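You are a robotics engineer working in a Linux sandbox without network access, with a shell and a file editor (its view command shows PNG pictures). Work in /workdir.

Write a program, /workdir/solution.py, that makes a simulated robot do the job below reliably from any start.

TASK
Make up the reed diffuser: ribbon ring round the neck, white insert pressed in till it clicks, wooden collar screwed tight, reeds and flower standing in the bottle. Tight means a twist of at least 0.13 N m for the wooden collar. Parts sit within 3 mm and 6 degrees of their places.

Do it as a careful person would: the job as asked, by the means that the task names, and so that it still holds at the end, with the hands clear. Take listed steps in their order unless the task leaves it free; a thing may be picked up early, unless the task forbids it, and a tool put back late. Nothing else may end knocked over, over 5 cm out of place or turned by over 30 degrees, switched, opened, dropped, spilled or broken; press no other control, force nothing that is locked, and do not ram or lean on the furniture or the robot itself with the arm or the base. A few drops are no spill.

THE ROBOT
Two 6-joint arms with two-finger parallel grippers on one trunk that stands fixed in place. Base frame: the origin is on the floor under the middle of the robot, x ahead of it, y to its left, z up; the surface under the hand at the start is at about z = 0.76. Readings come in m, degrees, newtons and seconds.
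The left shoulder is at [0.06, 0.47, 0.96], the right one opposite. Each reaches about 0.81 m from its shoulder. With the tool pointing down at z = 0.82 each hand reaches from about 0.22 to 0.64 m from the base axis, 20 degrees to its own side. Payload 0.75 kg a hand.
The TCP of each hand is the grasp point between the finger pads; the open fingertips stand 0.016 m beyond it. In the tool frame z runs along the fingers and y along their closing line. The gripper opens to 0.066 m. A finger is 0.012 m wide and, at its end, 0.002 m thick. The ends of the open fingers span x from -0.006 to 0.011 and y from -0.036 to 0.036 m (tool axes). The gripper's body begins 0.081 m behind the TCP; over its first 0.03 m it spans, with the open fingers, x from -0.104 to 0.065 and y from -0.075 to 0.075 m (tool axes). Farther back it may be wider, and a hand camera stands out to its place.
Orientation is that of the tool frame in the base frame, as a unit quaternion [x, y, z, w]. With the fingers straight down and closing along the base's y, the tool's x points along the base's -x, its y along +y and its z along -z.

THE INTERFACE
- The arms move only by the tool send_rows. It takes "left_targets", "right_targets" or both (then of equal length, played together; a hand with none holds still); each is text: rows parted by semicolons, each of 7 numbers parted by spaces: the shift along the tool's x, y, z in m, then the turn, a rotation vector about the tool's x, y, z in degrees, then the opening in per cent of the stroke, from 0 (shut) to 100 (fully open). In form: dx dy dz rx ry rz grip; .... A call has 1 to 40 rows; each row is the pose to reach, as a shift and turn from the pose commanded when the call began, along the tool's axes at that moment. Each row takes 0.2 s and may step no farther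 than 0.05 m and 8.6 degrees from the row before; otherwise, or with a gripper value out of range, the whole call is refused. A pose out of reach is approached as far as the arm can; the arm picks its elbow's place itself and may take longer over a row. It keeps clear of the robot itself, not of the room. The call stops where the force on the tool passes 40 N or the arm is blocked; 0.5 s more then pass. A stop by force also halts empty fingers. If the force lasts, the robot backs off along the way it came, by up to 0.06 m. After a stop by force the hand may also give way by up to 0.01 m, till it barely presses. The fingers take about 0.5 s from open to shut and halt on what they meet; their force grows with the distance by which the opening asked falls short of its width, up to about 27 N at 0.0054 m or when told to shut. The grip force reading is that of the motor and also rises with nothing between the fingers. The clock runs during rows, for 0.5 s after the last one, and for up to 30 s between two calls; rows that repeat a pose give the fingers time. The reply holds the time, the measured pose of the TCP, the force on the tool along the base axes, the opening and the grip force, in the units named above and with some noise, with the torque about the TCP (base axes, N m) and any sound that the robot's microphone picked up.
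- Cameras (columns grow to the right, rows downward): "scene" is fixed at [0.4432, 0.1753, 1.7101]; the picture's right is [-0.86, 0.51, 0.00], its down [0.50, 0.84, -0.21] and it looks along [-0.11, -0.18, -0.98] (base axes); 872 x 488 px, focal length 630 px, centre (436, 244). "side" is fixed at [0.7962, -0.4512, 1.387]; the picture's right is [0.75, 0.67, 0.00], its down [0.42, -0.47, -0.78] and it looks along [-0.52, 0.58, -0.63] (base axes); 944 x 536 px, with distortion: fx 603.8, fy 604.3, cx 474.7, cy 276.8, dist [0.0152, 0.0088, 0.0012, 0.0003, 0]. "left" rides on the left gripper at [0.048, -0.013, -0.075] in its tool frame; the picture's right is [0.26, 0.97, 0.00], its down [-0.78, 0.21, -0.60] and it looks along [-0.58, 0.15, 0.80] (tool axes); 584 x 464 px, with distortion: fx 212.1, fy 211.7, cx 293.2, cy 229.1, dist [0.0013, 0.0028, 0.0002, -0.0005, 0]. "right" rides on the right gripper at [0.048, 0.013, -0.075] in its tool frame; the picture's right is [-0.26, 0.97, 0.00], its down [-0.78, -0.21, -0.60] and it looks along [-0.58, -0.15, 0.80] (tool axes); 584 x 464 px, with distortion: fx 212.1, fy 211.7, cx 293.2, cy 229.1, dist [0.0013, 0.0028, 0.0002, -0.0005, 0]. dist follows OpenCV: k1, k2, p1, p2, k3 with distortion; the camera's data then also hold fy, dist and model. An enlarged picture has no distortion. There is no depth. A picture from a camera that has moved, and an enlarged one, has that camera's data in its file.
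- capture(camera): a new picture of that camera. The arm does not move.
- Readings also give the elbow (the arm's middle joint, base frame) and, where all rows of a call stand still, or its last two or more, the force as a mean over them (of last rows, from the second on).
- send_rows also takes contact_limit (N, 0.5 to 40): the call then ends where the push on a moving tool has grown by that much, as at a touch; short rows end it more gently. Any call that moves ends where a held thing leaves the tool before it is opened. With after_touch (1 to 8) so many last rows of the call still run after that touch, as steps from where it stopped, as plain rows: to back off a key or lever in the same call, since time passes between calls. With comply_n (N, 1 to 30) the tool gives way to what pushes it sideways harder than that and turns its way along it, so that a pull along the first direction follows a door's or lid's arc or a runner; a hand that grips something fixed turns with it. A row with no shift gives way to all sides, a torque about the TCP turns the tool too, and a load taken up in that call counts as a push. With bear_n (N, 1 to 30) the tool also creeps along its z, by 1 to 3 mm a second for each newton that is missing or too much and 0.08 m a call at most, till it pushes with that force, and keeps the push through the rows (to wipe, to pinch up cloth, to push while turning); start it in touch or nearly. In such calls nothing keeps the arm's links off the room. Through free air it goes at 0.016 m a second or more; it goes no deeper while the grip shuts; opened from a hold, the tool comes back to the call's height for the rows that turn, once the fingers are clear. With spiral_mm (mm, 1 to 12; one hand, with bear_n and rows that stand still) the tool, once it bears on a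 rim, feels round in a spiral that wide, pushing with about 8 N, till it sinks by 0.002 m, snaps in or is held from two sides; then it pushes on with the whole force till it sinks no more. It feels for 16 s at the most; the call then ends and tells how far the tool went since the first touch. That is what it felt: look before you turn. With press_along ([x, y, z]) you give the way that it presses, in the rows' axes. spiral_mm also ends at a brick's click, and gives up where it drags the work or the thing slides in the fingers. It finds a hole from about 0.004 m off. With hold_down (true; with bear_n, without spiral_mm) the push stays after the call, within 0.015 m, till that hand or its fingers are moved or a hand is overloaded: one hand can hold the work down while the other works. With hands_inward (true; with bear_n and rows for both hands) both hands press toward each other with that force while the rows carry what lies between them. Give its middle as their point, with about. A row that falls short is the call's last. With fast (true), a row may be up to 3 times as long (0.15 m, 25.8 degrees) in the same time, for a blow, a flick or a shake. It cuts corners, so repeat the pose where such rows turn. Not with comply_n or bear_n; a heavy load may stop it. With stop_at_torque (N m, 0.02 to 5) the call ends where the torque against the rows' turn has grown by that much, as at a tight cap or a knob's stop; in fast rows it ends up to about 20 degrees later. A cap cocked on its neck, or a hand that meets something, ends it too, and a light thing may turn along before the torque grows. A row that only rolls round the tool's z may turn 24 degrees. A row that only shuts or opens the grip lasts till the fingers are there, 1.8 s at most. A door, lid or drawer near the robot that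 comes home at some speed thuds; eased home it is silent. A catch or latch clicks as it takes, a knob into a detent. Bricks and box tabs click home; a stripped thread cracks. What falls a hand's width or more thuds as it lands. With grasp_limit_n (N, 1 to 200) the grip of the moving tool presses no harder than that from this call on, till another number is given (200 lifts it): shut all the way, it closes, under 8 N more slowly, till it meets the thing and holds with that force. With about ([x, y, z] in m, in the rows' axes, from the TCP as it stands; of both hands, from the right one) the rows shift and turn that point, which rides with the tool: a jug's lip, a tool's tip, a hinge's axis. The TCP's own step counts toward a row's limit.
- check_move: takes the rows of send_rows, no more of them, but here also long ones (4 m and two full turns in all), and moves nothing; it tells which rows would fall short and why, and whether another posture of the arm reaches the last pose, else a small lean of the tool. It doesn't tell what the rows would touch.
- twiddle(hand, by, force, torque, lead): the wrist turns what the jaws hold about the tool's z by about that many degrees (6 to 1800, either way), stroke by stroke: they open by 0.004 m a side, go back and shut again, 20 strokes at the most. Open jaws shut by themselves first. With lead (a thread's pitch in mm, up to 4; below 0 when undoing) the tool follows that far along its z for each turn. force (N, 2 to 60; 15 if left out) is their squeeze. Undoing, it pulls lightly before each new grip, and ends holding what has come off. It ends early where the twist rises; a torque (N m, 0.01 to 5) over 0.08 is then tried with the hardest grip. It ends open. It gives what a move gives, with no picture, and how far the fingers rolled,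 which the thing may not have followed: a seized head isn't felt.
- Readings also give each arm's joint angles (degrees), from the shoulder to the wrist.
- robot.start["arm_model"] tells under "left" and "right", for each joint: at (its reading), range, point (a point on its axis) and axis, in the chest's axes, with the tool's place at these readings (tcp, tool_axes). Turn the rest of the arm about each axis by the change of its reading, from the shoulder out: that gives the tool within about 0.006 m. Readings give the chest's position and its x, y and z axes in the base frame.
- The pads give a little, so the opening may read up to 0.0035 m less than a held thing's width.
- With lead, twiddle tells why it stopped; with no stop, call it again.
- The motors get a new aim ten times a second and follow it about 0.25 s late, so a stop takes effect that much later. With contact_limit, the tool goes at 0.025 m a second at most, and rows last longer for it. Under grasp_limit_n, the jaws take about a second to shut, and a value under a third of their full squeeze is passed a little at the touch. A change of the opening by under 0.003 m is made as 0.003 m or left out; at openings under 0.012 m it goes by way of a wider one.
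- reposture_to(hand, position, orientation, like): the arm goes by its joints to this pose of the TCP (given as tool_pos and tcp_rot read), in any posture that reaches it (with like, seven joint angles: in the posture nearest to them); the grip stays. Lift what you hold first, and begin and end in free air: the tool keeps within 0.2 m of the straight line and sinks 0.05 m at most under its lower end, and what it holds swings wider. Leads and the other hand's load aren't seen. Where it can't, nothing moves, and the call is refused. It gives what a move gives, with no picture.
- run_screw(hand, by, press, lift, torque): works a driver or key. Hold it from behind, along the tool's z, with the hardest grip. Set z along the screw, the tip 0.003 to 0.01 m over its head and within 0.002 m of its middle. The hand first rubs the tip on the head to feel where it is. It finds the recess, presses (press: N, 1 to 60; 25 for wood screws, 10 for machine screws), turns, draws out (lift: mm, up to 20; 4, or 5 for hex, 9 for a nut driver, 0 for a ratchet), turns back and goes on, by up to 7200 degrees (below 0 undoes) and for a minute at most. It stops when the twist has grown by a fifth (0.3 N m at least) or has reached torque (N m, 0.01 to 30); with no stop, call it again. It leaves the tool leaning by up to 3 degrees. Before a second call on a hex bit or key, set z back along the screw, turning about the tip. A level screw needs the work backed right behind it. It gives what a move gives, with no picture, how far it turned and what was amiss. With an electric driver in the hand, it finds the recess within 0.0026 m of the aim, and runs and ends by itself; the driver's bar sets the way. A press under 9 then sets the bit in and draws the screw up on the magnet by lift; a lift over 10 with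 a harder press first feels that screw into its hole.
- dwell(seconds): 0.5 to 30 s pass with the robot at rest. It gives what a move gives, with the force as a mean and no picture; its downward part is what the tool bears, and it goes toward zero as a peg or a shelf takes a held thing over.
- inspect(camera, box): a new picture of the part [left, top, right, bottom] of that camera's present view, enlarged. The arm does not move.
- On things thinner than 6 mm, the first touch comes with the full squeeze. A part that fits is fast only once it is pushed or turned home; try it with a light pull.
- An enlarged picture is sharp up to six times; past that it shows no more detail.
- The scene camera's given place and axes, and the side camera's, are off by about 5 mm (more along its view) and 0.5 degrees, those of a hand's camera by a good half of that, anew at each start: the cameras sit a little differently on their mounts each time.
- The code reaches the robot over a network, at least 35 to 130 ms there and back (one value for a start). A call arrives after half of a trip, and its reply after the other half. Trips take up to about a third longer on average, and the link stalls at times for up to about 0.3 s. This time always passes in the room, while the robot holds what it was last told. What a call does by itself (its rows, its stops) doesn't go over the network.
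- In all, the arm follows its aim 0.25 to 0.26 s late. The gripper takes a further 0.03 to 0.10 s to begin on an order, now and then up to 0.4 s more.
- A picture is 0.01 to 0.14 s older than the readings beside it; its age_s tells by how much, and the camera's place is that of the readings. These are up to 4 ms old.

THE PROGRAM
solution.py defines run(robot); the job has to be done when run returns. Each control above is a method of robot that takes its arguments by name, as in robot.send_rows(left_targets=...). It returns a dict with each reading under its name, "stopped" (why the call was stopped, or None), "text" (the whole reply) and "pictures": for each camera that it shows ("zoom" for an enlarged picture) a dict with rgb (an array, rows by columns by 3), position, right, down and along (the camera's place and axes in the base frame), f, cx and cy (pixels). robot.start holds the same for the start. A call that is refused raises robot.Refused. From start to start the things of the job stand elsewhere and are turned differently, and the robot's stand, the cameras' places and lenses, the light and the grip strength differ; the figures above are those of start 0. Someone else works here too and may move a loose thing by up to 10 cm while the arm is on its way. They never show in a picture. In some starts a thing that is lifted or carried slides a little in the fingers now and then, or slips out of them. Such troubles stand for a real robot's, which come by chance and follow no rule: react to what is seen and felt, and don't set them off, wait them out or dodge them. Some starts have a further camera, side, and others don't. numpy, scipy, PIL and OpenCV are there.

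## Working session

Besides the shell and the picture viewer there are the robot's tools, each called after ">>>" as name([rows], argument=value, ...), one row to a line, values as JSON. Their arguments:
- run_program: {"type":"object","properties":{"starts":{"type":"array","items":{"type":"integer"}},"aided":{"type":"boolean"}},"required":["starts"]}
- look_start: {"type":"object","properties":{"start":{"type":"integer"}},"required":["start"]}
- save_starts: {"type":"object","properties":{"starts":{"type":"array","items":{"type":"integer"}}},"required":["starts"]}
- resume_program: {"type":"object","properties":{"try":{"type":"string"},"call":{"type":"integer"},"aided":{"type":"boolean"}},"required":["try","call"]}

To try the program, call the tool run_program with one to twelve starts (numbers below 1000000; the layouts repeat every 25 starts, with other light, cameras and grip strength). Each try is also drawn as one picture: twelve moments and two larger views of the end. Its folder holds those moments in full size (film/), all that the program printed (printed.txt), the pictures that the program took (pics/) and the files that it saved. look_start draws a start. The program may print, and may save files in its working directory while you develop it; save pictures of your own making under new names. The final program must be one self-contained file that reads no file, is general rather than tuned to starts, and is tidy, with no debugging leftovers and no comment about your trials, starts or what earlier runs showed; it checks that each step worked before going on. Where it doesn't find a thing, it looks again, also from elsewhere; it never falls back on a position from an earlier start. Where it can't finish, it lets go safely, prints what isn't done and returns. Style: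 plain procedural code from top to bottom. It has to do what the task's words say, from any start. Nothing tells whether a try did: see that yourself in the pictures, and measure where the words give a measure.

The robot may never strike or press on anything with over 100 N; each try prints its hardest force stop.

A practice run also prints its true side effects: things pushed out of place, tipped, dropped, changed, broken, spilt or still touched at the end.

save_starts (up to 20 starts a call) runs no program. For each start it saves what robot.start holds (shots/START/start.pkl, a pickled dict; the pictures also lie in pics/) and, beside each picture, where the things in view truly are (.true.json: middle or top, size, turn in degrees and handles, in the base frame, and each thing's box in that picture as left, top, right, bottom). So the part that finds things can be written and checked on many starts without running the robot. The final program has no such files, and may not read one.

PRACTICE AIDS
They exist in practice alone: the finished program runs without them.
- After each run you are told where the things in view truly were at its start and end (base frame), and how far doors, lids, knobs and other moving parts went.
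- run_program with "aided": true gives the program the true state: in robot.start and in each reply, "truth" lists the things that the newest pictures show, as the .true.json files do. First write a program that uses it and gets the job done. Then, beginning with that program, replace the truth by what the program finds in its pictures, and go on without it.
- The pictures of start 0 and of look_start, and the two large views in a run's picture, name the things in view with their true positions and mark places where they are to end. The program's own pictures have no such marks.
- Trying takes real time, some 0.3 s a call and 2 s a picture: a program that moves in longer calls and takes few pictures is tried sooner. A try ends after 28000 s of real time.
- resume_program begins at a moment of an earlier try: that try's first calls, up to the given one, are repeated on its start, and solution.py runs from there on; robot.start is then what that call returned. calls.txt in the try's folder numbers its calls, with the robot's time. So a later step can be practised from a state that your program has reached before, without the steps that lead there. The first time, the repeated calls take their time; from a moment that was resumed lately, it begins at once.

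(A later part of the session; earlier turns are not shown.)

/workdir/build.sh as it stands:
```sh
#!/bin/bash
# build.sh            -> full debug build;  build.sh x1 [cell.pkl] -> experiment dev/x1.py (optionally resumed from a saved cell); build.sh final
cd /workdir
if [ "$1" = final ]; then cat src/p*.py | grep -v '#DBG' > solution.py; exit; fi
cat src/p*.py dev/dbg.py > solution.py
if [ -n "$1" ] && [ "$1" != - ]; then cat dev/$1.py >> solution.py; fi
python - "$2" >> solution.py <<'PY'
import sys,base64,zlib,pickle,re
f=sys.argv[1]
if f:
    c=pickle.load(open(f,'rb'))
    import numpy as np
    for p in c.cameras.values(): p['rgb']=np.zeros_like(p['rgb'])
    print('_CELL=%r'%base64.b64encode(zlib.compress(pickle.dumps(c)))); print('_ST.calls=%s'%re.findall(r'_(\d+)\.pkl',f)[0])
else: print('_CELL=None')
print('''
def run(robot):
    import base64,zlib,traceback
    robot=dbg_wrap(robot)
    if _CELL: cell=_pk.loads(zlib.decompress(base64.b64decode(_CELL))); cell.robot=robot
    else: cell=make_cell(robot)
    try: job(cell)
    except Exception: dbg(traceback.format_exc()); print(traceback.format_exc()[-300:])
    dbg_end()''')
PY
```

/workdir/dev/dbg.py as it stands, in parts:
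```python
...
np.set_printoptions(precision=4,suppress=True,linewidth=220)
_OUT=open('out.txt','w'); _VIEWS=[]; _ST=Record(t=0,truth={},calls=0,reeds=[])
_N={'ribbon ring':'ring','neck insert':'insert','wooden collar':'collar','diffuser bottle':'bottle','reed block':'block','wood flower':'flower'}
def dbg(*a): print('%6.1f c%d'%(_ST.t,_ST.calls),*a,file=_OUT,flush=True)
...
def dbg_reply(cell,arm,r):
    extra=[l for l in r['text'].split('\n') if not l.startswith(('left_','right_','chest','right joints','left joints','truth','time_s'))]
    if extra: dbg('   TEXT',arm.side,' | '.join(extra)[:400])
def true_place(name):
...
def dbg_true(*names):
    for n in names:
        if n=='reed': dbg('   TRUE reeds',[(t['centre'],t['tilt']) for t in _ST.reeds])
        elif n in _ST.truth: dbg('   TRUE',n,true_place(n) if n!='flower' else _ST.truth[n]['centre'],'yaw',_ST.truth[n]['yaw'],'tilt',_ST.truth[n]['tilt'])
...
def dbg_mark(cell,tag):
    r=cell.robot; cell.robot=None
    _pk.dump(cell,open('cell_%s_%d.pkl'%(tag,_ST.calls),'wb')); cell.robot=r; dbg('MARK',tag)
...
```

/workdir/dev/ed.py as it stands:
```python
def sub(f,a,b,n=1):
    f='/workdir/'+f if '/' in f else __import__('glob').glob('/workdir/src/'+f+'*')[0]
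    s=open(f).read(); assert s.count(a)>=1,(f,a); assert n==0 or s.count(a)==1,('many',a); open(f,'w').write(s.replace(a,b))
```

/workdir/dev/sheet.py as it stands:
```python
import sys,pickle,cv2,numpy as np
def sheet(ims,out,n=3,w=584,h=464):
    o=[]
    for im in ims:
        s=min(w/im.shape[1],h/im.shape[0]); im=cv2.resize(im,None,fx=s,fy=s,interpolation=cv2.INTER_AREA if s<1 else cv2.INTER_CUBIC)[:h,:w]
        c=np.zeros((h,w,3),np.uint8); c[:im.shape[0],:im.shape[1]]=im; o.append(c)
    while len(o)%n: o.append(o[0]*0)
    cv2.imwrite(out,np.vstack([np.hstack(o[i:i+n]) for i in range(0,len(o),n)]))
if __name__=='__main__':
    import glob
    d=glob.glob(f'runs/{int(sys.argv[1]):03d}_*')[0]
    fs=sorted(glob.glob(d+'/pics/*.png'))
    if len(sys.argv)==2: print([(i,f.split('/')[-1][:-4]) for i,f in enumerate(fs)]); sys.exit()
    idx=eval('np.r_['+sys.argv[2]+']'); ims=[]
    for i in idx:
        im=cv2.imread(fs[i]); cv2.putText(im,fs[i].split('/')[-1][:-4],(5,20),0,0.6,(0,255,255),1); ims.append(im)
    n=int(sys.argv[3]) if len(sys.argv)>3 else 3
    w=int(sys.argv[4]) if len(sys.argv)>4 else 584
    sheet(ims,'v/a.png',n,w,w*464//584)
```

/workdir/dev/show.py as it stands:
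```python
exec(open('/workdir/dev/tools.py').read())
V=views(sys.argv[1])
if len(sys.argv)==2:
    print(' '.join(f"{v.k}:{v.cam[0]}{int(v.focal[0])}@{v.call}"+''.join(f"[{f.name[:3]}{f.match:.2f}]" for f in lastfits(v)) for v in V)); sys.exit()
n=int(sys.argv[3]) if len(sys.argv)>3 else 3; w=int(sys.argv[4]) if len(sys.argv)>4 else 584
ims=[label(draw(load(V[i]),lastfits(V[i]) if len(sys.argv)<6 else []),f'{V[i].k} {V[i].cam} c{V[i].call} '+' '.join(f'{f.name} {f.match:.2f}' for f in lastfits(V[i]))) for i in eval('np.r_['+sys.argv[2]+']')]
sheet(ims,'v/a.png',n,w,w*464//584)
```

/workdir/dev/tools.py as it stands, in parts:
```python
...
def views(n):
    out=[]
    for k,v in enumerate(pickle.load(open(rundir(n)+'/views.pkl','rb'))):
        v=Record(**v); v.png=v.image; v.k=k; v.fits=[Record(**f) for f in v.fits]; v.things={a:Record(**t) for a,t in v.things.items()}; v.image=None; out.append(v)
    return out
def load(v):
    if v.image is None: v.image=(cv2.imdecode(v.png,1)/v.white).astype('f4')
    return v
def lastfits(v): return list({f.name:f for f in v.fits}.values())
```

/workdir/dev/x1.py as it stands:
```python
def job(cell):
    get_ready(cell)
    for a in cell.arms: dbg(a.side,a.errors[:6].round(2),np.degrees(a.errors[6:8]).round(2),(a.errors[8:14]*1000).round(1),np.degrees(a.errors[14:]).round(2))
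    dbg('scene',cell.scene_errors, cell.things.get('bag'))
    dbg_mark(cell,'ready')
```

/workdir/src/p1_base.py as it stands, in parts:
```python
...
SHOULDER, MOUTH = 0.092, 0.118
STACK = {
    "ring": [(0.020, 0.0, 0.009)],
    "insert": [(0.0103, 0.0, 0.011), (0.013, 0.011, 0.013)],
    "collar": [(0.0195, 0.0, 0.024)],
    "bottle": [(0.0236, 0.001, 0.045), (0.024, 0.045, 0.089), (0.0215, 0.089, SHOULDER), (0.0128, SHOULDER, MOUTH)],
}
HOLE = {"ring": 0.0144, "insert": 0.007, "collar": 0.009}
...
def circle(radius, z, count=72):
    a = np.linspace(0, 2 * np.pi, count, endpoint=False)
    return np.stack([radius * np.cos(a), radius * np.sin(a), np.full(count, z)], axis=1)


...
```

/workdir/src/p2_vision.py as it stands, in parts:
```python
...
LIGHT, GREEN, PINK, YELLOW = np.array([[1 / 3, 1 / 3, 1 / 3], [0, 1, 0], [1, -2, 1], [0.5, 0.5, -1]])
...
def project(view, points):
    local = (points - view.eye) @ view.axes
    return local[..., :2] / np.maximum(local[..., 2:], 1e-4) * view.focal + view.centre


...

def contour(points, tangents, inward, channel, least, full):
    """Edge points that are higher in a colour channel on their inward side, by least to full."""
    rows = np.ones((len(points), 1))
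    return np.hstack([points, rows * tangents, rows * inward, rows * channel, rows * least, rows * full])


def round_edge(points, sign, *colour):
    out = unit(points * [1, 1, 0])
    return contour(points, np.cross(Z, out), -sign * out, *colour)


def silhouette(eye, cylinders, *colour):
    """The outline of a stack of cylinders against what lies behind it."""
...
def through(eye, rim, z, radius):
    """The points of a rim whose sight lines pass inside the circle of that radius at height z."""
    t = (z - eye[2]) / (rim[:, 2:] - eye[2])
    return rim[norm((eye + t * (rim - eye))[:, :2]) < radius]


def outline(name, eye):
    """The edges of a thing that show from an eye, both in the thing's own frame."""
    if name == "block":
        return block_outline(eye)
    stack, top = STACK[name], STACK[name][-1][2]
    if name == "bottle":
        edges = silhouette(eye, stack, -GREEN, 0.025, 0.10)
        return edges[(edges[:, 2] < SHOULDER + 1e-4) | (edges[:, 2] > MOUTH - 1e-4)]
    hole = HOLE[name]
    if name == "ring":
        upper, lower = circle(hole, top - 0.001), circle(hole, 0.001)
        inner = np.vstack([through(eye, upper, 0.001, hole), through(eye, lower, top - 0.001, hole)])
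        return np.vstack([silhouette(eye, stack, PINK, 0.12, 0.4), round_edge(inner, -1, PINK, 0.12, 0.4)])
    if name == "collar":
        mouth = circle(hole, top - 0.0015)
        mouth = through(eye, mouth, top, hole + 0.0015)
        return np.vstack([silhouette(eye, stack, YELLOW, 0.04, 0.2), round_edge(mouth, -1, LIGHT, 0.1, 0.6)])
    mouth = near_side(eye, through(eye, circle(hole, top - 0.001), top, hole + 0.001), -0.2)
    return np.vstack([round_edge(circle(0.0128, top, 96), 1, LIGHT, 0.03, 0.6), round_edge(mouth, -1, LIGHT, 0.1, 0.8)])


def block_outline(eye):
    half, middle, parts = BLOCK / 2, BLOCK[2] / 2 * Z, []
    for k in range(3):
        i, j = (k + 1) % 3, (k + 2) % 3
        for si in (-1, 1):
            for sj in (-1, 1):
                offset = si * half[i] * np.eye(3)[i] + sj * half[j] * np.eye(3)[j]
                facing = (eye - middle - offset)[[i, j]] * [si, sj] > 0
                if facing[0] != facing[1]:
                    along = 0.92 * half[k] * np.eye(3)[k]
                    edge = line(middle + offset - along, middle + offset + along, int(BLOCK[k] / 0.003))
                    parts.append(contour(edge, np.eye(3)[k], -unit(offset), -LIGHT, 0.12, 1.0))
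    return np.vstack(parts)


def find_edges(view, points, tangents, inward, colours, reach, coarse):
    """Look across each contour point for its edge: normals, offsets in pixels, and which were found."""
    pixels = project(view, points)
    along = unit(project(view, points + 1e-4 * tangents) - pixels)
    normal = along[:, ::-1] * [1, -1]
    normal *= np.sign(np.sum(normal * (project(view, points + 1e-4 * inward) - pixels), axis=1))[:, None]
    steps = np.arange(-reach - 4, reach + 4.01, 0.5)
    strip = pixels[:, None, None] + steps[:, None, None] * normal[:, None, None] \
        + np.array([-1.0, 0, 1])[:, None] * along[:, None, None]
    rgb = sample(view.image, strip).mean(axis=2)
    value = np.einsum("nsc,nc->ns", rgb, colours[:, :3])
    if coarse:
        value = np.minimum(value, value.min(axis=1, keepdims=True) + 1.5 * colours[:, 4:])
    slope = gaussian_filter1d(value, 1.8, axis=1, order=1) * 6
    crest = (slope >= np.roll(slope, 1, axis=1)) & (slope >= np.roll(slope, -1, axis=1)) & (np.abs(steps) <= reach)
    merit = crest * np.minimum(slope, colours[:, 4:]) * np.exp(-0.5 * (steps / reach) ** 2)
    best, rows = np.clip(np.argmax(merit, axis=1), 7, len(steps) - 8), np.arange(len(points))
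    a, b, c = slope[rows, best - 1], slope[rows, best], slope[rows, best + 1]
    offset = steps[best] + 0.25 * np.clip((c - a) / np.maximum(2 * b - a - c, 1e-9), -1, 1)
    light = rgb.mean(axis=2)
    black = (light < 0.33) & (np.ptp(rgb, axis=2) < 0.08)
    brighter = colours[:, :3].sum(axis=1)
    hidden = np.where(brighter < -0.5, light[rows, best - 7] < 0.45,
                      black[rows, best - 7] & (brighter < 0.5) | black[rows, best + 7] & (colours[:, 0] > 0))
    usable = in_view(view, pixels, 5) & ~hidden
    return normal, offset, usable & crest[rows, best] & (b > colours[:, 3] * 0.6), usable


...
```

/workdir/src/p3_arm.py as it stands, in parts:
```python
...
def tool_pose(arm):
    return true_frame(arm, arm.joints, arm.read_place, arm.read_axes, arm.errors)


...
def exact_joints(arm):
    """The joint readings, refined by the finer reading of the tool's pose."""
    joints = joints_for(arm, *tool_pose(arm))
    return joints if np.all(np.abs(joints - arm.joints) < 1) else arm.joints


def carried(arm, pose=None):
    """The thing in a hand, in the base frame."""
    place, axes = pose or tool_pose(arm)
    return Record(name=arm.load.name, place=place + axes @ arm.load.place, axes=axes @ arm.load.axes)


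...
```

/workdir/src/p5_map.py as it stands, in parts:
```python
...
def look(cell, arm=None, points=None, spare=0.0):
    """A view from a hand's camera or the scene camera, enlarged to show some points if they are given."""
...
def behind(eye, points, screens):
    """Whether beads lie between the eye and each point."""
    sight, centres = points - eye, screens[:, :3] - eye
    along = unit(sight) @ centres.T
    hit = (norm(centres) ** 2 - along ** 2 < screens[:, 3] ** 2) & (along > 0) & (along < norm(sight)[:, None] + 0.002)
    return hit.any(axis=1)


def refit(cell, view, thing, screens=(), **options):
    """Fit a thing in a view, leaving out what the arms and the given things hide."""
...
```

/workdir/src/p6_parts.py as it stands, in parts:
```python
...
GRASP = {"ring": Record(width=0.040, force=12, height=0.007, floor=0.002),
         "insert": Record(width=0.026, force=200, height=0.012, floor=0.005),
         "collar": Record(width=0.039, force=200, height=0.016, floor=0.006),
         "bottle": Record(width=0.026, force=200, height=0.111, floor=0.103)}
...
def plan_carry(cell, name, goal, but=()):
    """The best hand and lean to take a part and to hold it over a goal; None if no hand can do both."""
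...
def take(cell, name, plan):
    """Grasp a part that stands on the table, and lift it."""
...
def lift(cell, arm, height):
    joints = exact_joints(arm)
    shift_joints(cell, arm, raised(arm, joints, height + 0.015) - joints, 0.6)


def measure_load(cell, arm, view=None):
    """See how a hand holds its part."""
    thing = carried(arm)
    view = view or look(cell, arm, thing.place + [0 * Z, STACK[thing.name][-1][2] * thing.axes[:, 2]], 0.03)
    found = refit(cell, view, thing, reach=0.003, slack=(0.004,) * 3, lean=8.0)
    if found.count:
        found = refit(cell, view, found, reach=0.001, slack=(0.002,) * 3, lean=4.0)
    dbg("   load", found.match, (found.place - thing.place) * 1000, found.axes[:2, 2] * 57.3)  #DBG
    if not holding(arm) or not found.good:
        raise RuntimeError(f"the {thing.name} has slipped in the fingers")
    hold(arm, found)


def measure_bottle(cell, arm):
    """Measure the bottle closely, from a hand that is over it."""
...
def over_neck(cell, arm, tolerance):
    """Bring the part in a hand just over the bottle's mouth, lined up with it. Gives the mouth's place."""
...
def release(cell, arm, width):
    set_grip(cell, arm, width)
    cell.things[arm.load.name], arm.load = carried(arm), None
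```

```bash
cd /workdir && cat runs/018_start0/out.txt | cut -c1-200; python dev/show.py 18;  python dev/show.py 18 "0:14" 5 380
```

```text
   0.0 c43 plan right [ 26.3996  46.9848  77.0615  37.186   47.0476 -87.8576] 1.6602921446359244 [ 0.     0.5   -0.866]
   0.0 c43    TRUE ring [ 0.5169 -0.1361  0.7595] yaw -17.0 tilt 0
  88.5 c44    travel right 0 2 [ 26.  41.  77.  37.  47. -88.] [0.221 0.025]
  92.1 c46    line_up [ 2.3  2.6 -0. ] [ 0.1 -0.5 -0.1]
  93.8 c47    line_up [-3.2 -0.2 -0. ] [-0.7  0.4  1.4]
  95.0 c48    line_up [ 2.1  0.3 -0. ] [-0.3 -0.8  0.5]
  96.3 c49    line_up [-1.6 -0.5 -0. ] [-0.5 -0.1  1. ]
  97.5 c50    line_up [ 0.8 -1.1 -0. ] [-0.6 -0.7  0.8]
 100.3 c54    line_up [-0.6 -0.7 -0. ] [-0.4 -0.3  0.4]
 103.3 c57    at grasp [-0.4045  1.2167  0.5612] [ 0.5169 -0.1393  0.767 ]
 105.3 c58    opening 0.0382
 106.9 c60    load 0.8059701492537313 [0.8317 1.5736 0.3512] [-4.7612 -1.1617]
 106.9 c60    TRUE ring [ 0.5299 -0.1291  0.8085] yaw -17.0 tilt 5
 106.9 c60 [ 0.5305 -0.1313  0.8086]
 106.9 c60    travel right 3 4 [54. 43. 52.  5. 48. -9.] [0.024 0.045]
 111.5 c63    bottle 0.9133333333333333 [-0.0133  0.0961 -0.3408] [0.0476 0.0794]
 111.5 c64    load 0.7560975609756098 [ 0.2942  0.2854 -0.1293] [-2.3541 -3.0685]
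 111.5 c64    line_up [-2.   3.3 -0. ] [0.  0.1 0.2]
 113.5 c65    line_up [ 0.2 -0.5 -0. ] [-0.7 -0.4  0.2]
 116.3 c69    bottle 0.8778625954198473 [-0.0088  0.2431 -0.6058] [-0.0073  0.003 ]
 116.3 c70    load 0.8278688524590164 [-0.1208 -0.1082  0.0253] [-0.4758 -2.8762]
 116.3 c70    line_up [ 1. -1. -0.] [-1.2 -0.8  0.2]
 118.1 c71    line_up [-0.5  1.2 -0. ] [-0.4 -0.2  0.2]
 119.3 c72    line_up [-0.9 -0.7 -0. ] [-0.9 -0.1  0.3]
 120.5 c73    line_up [ 1.1 -0.1 -0. ] [-0.8 -0.7  0.4]
 123.1 c77    bottle 0.8769230769230769 [-0.2468  0.1083 -0.4148] [ 0.0149 -0.0332]
 123.1 c78    load 0.8449612403100775 [-0.1211 -0.099   0.0639] [ 0.5435 -1.4266]
 123.1 c78    line_up [ 0.7 -0.3 -0. ] [-0.9 -0.9  0.3]
 124.7 c79    line_up [-0.2  1.  -0. ] [-0.3 -0.4 -0. ]
 125.9 c80    line_up [-0.8 -0.8 -0. ] [-0.9 -0.4  0. ]
 127.1 c81    line_up [ 0.5 -0.1 -0. ] [-0.8 -0.7  0.3]
 127.1 c81    TRUE ring [0.4391 0.0831 0.8785] yaw -45.0 tilt 1
 127.1 c81    TRUE bottle [0.439 0.083 0.76 ] yaw -46.0 tilt 0
 127.1 c81 [0.4396 0.0819 0.8836] [0.4396 0.0813 0.8776]
 129.9 c84 True
 132.9 c87    TRUE ring [0.4392 0.083  0.8515] yaw -47.0 tilt 0
 132.9 c87    TRUE bottle [0.439 0.083 0.76 ] yaw -46.0 tilt 0
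 132.9 c87 MARK ring
 132.9 c87 plan left [29.1188 43.8608 76.7634  3.4309 60.0731 -1.2755] 1.9942159460213496 [ 0. -0. -1.]
 132.9 c87    TRUE insert [0.497  0.21   0.7595] yaw -7.0 tilt 0
 134.1 c88    travel right 0 2 [ -8. -29. 108.   3.  80.  -9.] [0.052 0.221]
 138.3 c89    travel left 0 2 [29. 37. 77.  3. 60. -1.] [0.221 0.055]
 141.6 c91    line_up [ 4.3 -3.5 -0. ] [-0.2 -0.7  0. ]
 143.6 c92    line_up [-3.7  3.1 -0. ] [0.2 0.8 0.1]
 145.2 c93    line_up [-0.2 -0.6 -0. ] [-0.2  0.1 -0.1]
 147.2 c96    line_up [ 0.5 -0.7 -0. ] [-0.1 -0.1 -0. ]
 151.2 c100    at grasp [-2.5215  1.9278 -2.2422] [0.4994 0.2081 0.772 ]
 152.7 c101    opening 0.0245
 154.3 c103    load 0.5 [ 0.647  -0.4101 -1.5933] [-4.8711  2.2199]
 154.3 c103 Traceback (most recent call last):
  File "solution.py", line 1289, in run
    try: job(cell)
         ~~~^^^^^^
  File "solution.py", line 1273, in job
    take(cell,'insert',plan); measure_load(cell,arm); dbg_true('insert'); dbg(carried(arm).place)
                              ~~~~~~~~~~~~^^^^^^^^^^
  File "solution.py", line 1162, in measure_load
    raise RuntimeError(f"the {thing.name} has slipped in the fingers")
RuntimeError: the insert has slipped in the fingers

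0:r680@46[rin0.87] 1:r597@54[rin0.84] 2:r679@60[rin0.81] 3:r394@62[bot0.91] 4:r531@63[bot0.91] 5:r689@64[rin0.76] 6:r481@69[bot0.88] 7:r689@70[rin0.83] 8:r445@77[bot0.88] 9:r689@78[rin0.84] 10:r730@87 11:l765@91[ins0.92] 12:l661@96[ins0.91] 13:l679@103[ins0.50]
```

View /workdir/v/a.png

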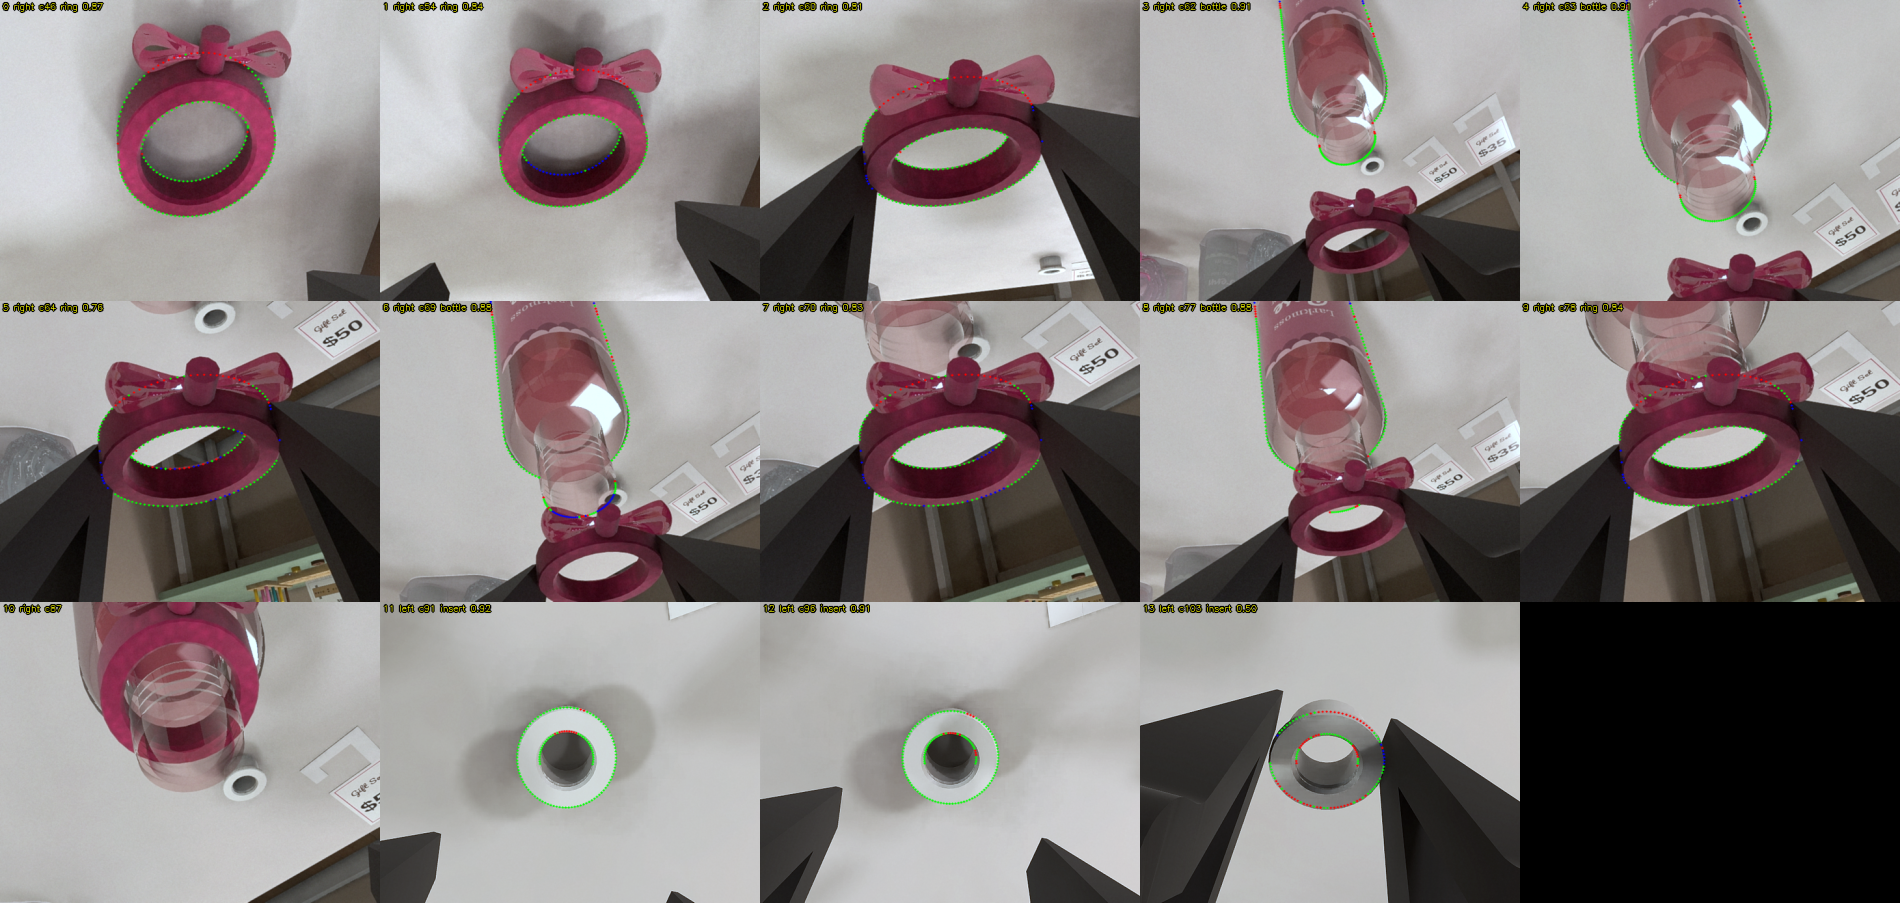

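```bash
cd /workdir && python - <<'E'
exec(open('/workdir/dev/tools.py').read())
V=views(18)
ims=[]
for k in (13,12):
    v=load(V[k]); f=lastfits(v)[0]; c=project(v,f.place+0.01*Z)
    im=np.clip(v.image[...,::-1]*200,0,255).astype('u1')
    ims.append(cv2.warpAffine(im,np.array([[3.5,0,450-3.5*c[0]],[0,3.5,450-3.5*c[1]]]),(900,900),flags=cv2.INTER_CUBIC))
cv2.imwrite('v/a.png',np.hstack(ims))
E
ls runs/018_start0; sed -n 88,104p runs/018_start0/calls.txt | cut -c1-220
```

```text
calls.txt
cell_ring_87.pkl
film
film.png
out.txt
pics
printed.txt
solution.py
views.pkl
88 134.1 s send_rows
89 138.3 s send_rows
90 141.6 s send_rows
91 141.6 s inspect
92 143.6 s send_rows
93 145.2 s send_rows
94 146.4 s send_rows
95 147.2 s send_rows
96 147.3 s inspect
97 148.8 s send_rows
98 149.6 s send_rows
99 150.4 s send_rows
100 151.2 s send_rows
101 152.7 s send_rows
102 154.3 s send_rows
103 154.4 s inspect
```

View /workdir/v/a.png

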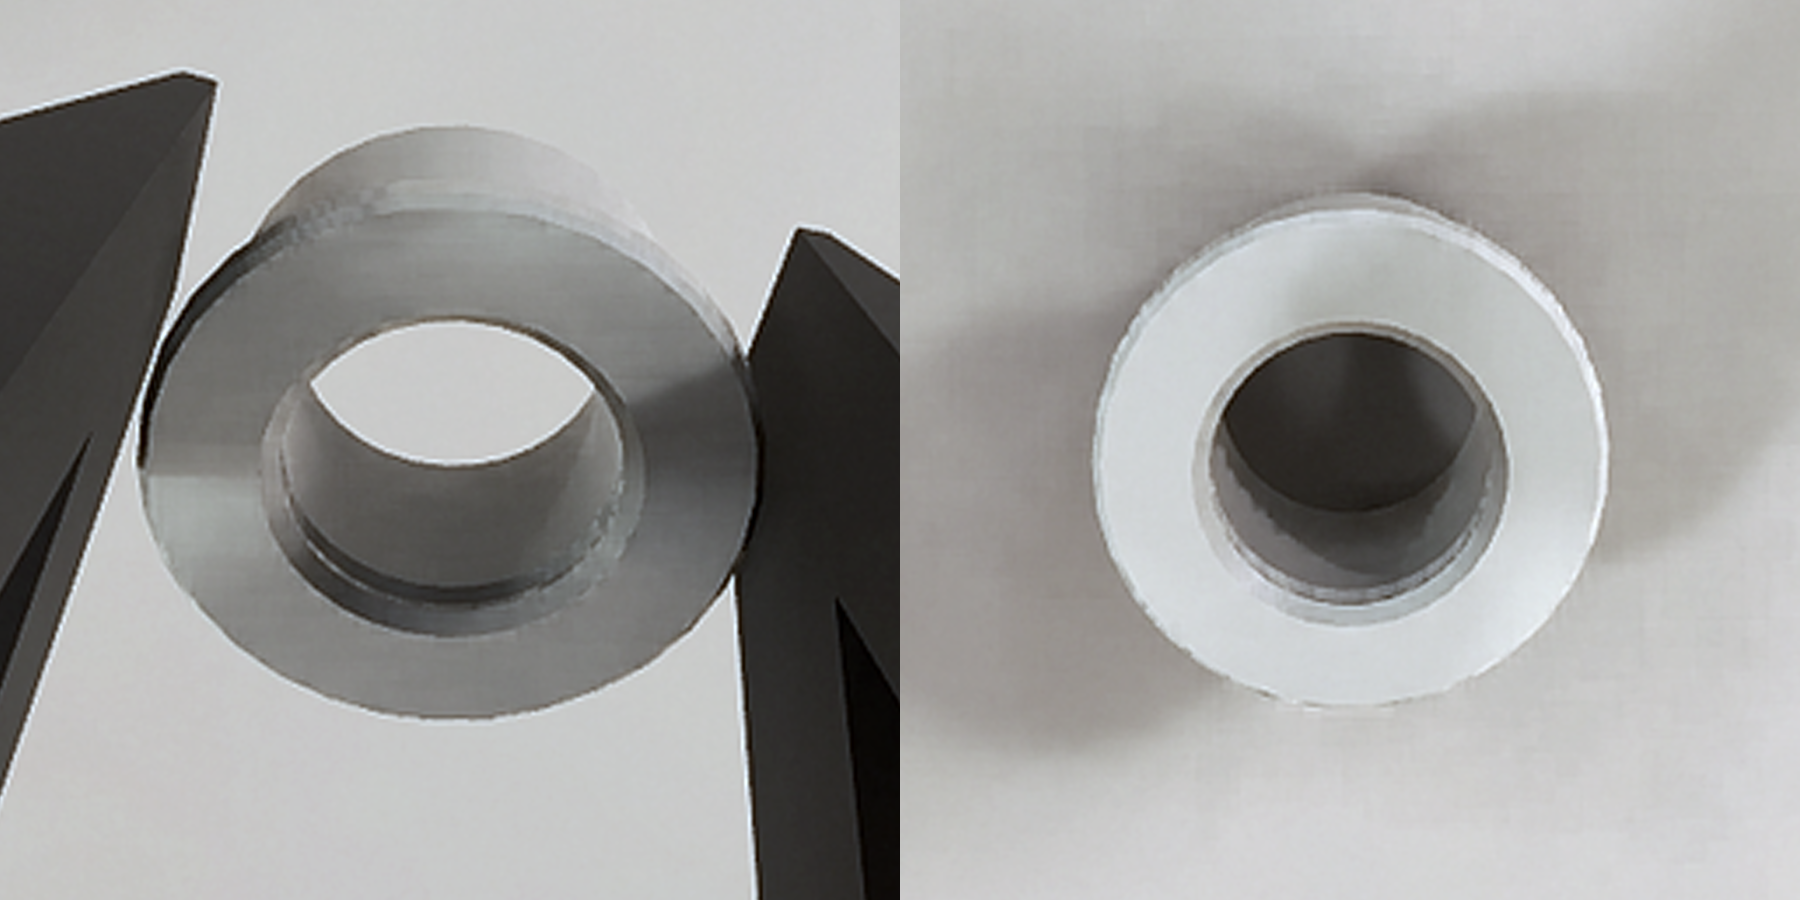

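```bash
cd /workdir && python - <<'E'
exec(open('/workdir/dev/ed.py').read())
sub('p2','''def contour(points, tangents, inward, channel, least, full):
    """Edge points that are higher in a colour channel on their inward side, by least to full."""
    rows = np.ones((len(points), 1))
    return np.hstack([points, rows * tangents, rows * inward, rows * channel, rows * least, rows * full])
''','''def contour(points, tangents, inward, channel, least, full, either=False):
    """Edge points that are higher in a colour channel on their inward side (or on either), by least to full."""
    rows = np.ones((len(points), 1))
    return np.hstack([points, rows * tangents, rows * inward, rows * channel, rows * least, rows * full, rows * either])
''')
sub('p2','''    if coarse:
        value = np.minimum(value, value.min(axis=1, keepdims=True) + 1.5 * colours[:, 4:])
    slope = gaussian_filter1d(value, 1.8, axis=1, order=1) * 6
''','''    least, full, either = colours[:, 3], colours[:, 4:5], colours[:, 5:] > 0
    if coarse:
        value = np.where(either, value, np.minimum(value, value.min(axis=1, keepdims=True) + 1.5 * full))
    slope = gaussian_filter1d(value, 1.8, axis=1, order=1) * 6
    slope = np.where(either, np.abs(slope), slope)
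''')
sub('p2','np.minimum(slope, colours[:, 4:])','np.minimum(slope, full)')
sub('p2','(b > colours[:, 3] * 0.6)','(b > 0.6 * least)')
sub('p2','''    if name == "block":
        return block_outline(eye)
    stack, top''','''    if name == "block":
        return block_outline(eye)
    stack, top''')
sub('p2','''def block_outline(eye):''','''def shaded_outline(name, eye):
    """The edges of the white insert in the shade of a hand, where it may be lighter or darker than what is behind."""
    colour, hole = (GREEN, 0.04, 0.25, True), HOLE[name]
    upper, lower = circle(hole, 0.012, 96), circle(hole, 0.0, 96)
    inner = np.vstack([through(eye, upper, 0.0, hole), through(eye, lower, 0.012, hole)])
    return np.vstack([silhouette(eye, STACK[name], *colour), round_edge(inner, -1, *colour)])


def block_outline(eye):''')
sub('dev/dbg.py','''    if extra: dbg(''','''    if _ST.joints: dbg('      J',arm.side[0],'aim',np.round(arm.aim,2),'lag',np.round(exact_joints(arm)-arm.aim,2),'p',np.round(tool_pose(arm)[0]*1000,1),'F',arm.force,'T',np.array(r[arm.side+'_wrist_torque']),'o',arm.opening)
    if extra: dbg(''')
sub('dev/dbg.py','reeds=[])\n_N','reeds=[],joints=False)\n_N')
sub('p6','''    view = view or look(cell, arm, thing.place + [0 * Z, STACK[thing.name][-1][2] * thing.axes[:, 2]], 0.03)
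    found = refit(cell, view, thing, reach=0.003, slack=(0.004,) * 3, lean=8.0)
    if found.count:
        found = refit(cell, view, found, reach=0.001, slack=(0.002,) * 3, lean=4.0)
''','''    view = view or look(cell, arm, thing.place + [0 * Z, STACK[thing.name][-1][2] * thing.axes[:, 2]], 0.7 * GRASP[thing.name].width)
    edges_of = shaded_outline if thing.name == "insert" else outline
    found = refit(cell, view, thing, reach=0.003, slack=(0.004,) * 3, lean=8.0, edges_of=edges_of)
    if found.count:
        found = refit(cell, view, found, reach=0.001, slack=(0.002,) * 3, lean=4.0, edges_of=edges_of)
''')
E
cat > dev/x3.py <<'E'
def job(cell):
    goal=cell.things['bottle'].place+MOUTH*Z; _ST.joints=True
    plan=plan_carry(cell,'insert',goal,('bottle','ring')); arm=plan.arm
    dbg('plan',arm.side,plan.joints,plan.score,plan.axes[:,2]); dbg_true('insert')
    take(cell,'insert',plan);    dbg_mark(cell,'held')
    measure_load(cell,arm); dbg_true('insert'); dbg(carried(arm).place)
    mouth=over_neck(cell,arm,0.0003); dbg_true('insert','bottle'); dbg(carried(arm).place,mouth)
    dbg_mark(cell,'over')
    dbg(lower(cell,arm,arm.load.place,mouth[2]-0.004)); dbg(carried(arm).place,mouth)
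    measure_bottle(cell,arm); measure_load(cell,arm); dbg_true('insert','bottle'); dbg(carried(arm).place,mouth)
    release(cell,arm,0.04); lift(cell,arm,0.03); look(cell,arm,mouth,0.03); dbg_true('insert','bottle')
    dbg_mark(cell,'in')
E
./build.sh x3 runs/018_start0/cell_ring_87.pkl
```

```text
(no output)
```

>>> resume_program(try="018_start0", call=87, aided=true)

```text
start 0: the program ran to its end; ended at 192 s after 56 calls; force stops 0; side effects: none; picture: runs/019_start0/film.png
truly, at the start (base frame, m): diffuser bottle middle [0.439, 0.083, 0.819], turned -46.0 degrees; ribbon ring middle [0.516, -0.139, 0.764], turned -17.0 degrees; reed middle [0.389, -0.047, 0.859], turned -90.0 degrees; reed middle [0.389, -0.123, 0.859], turned -90.0 degrees; reed middle [0.441, -0.047, 0.859], turned -90.0 degrees; wood flower middle [0.302, -0.114, 0.765], turned 39.0 degrees; neck insert middle [0.497, 0.21, 0.766], turned -7.0 degrees; wooden collar middle [0.338, 0.009, 0.772], turned 29.0 degrees; reed block middle [0.415, -0.085, 0.777], turned -90.0 degrees; 25 dollar hang tag middle [0.338, 0.287, 0.76], turned 177.0 degrees; 35 dollar hang tag middle [0.395, 0.287, 0.76], turned 180.0 degrees; 50 dollar hang tag middle [0.452, 0.287, 0.76], turned -177.0 degrees; fern gift bow middle [0.703, 0.191, 0.986], turned -88.0 degrees; fern gift bag front handle middle [0.721, 0.195, 1.003], turned -88.0 degrees; fern gift bag back handle middle [0.767, 0.2, 1.009], turned -90.0 degrees; bottle cap middle [0.744, 0.234, 0.914], turned -83.0 degrees
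truly, at the end (base frame, m): diffuser bottle middle [0.439, 0.083, 0.819], turned -46.0 degrees; ribbon ring middle [0.438, 0.08, 0.856], turned -41.0 degrees; reed middle [0.389, -0.047, 0.859], turned -90.0 degrees; reed middle [0.389, -0.123, 0.859], turned -90.0 degrees; reed middle [0.441, -0.047, 0.859], turned -90.0 degrees; wood flower middle [0.302, -0.114, 0.765], turned 39.0 degrees; neck insert middle [0.44, 0.083, 0.881], turned -23.0 degrees; wooden collar middle [0.338, 0.009, 0.772], turned 29.0 degrees; reed block middle [0.415, -0.085, 0.777], turned -90.0 degrees; 50 dollar hang tag middle [0.452, 0.287, 0.76], turned -177.0 degrees; 35 dollar hang tag middle [0.395, 0.287, 0.76], turned 180.0 degrees; 25 dollar hang tag middle [0.338, 0.287, 0.76], turned 177.0 degrees; fern gift bow middle [0.703, 0.191, 0.986], turned -88.0 degrees; packed bath pouf middle [0.696, 0.217, 0.815], turned -86.0 degrees; clear cap middle [0.75, 0.159, 0.934], turned -85.0 degrees; fern gift bag front handle middle [0.721, 0.195, 1.003], turned -88.0 degrees
```

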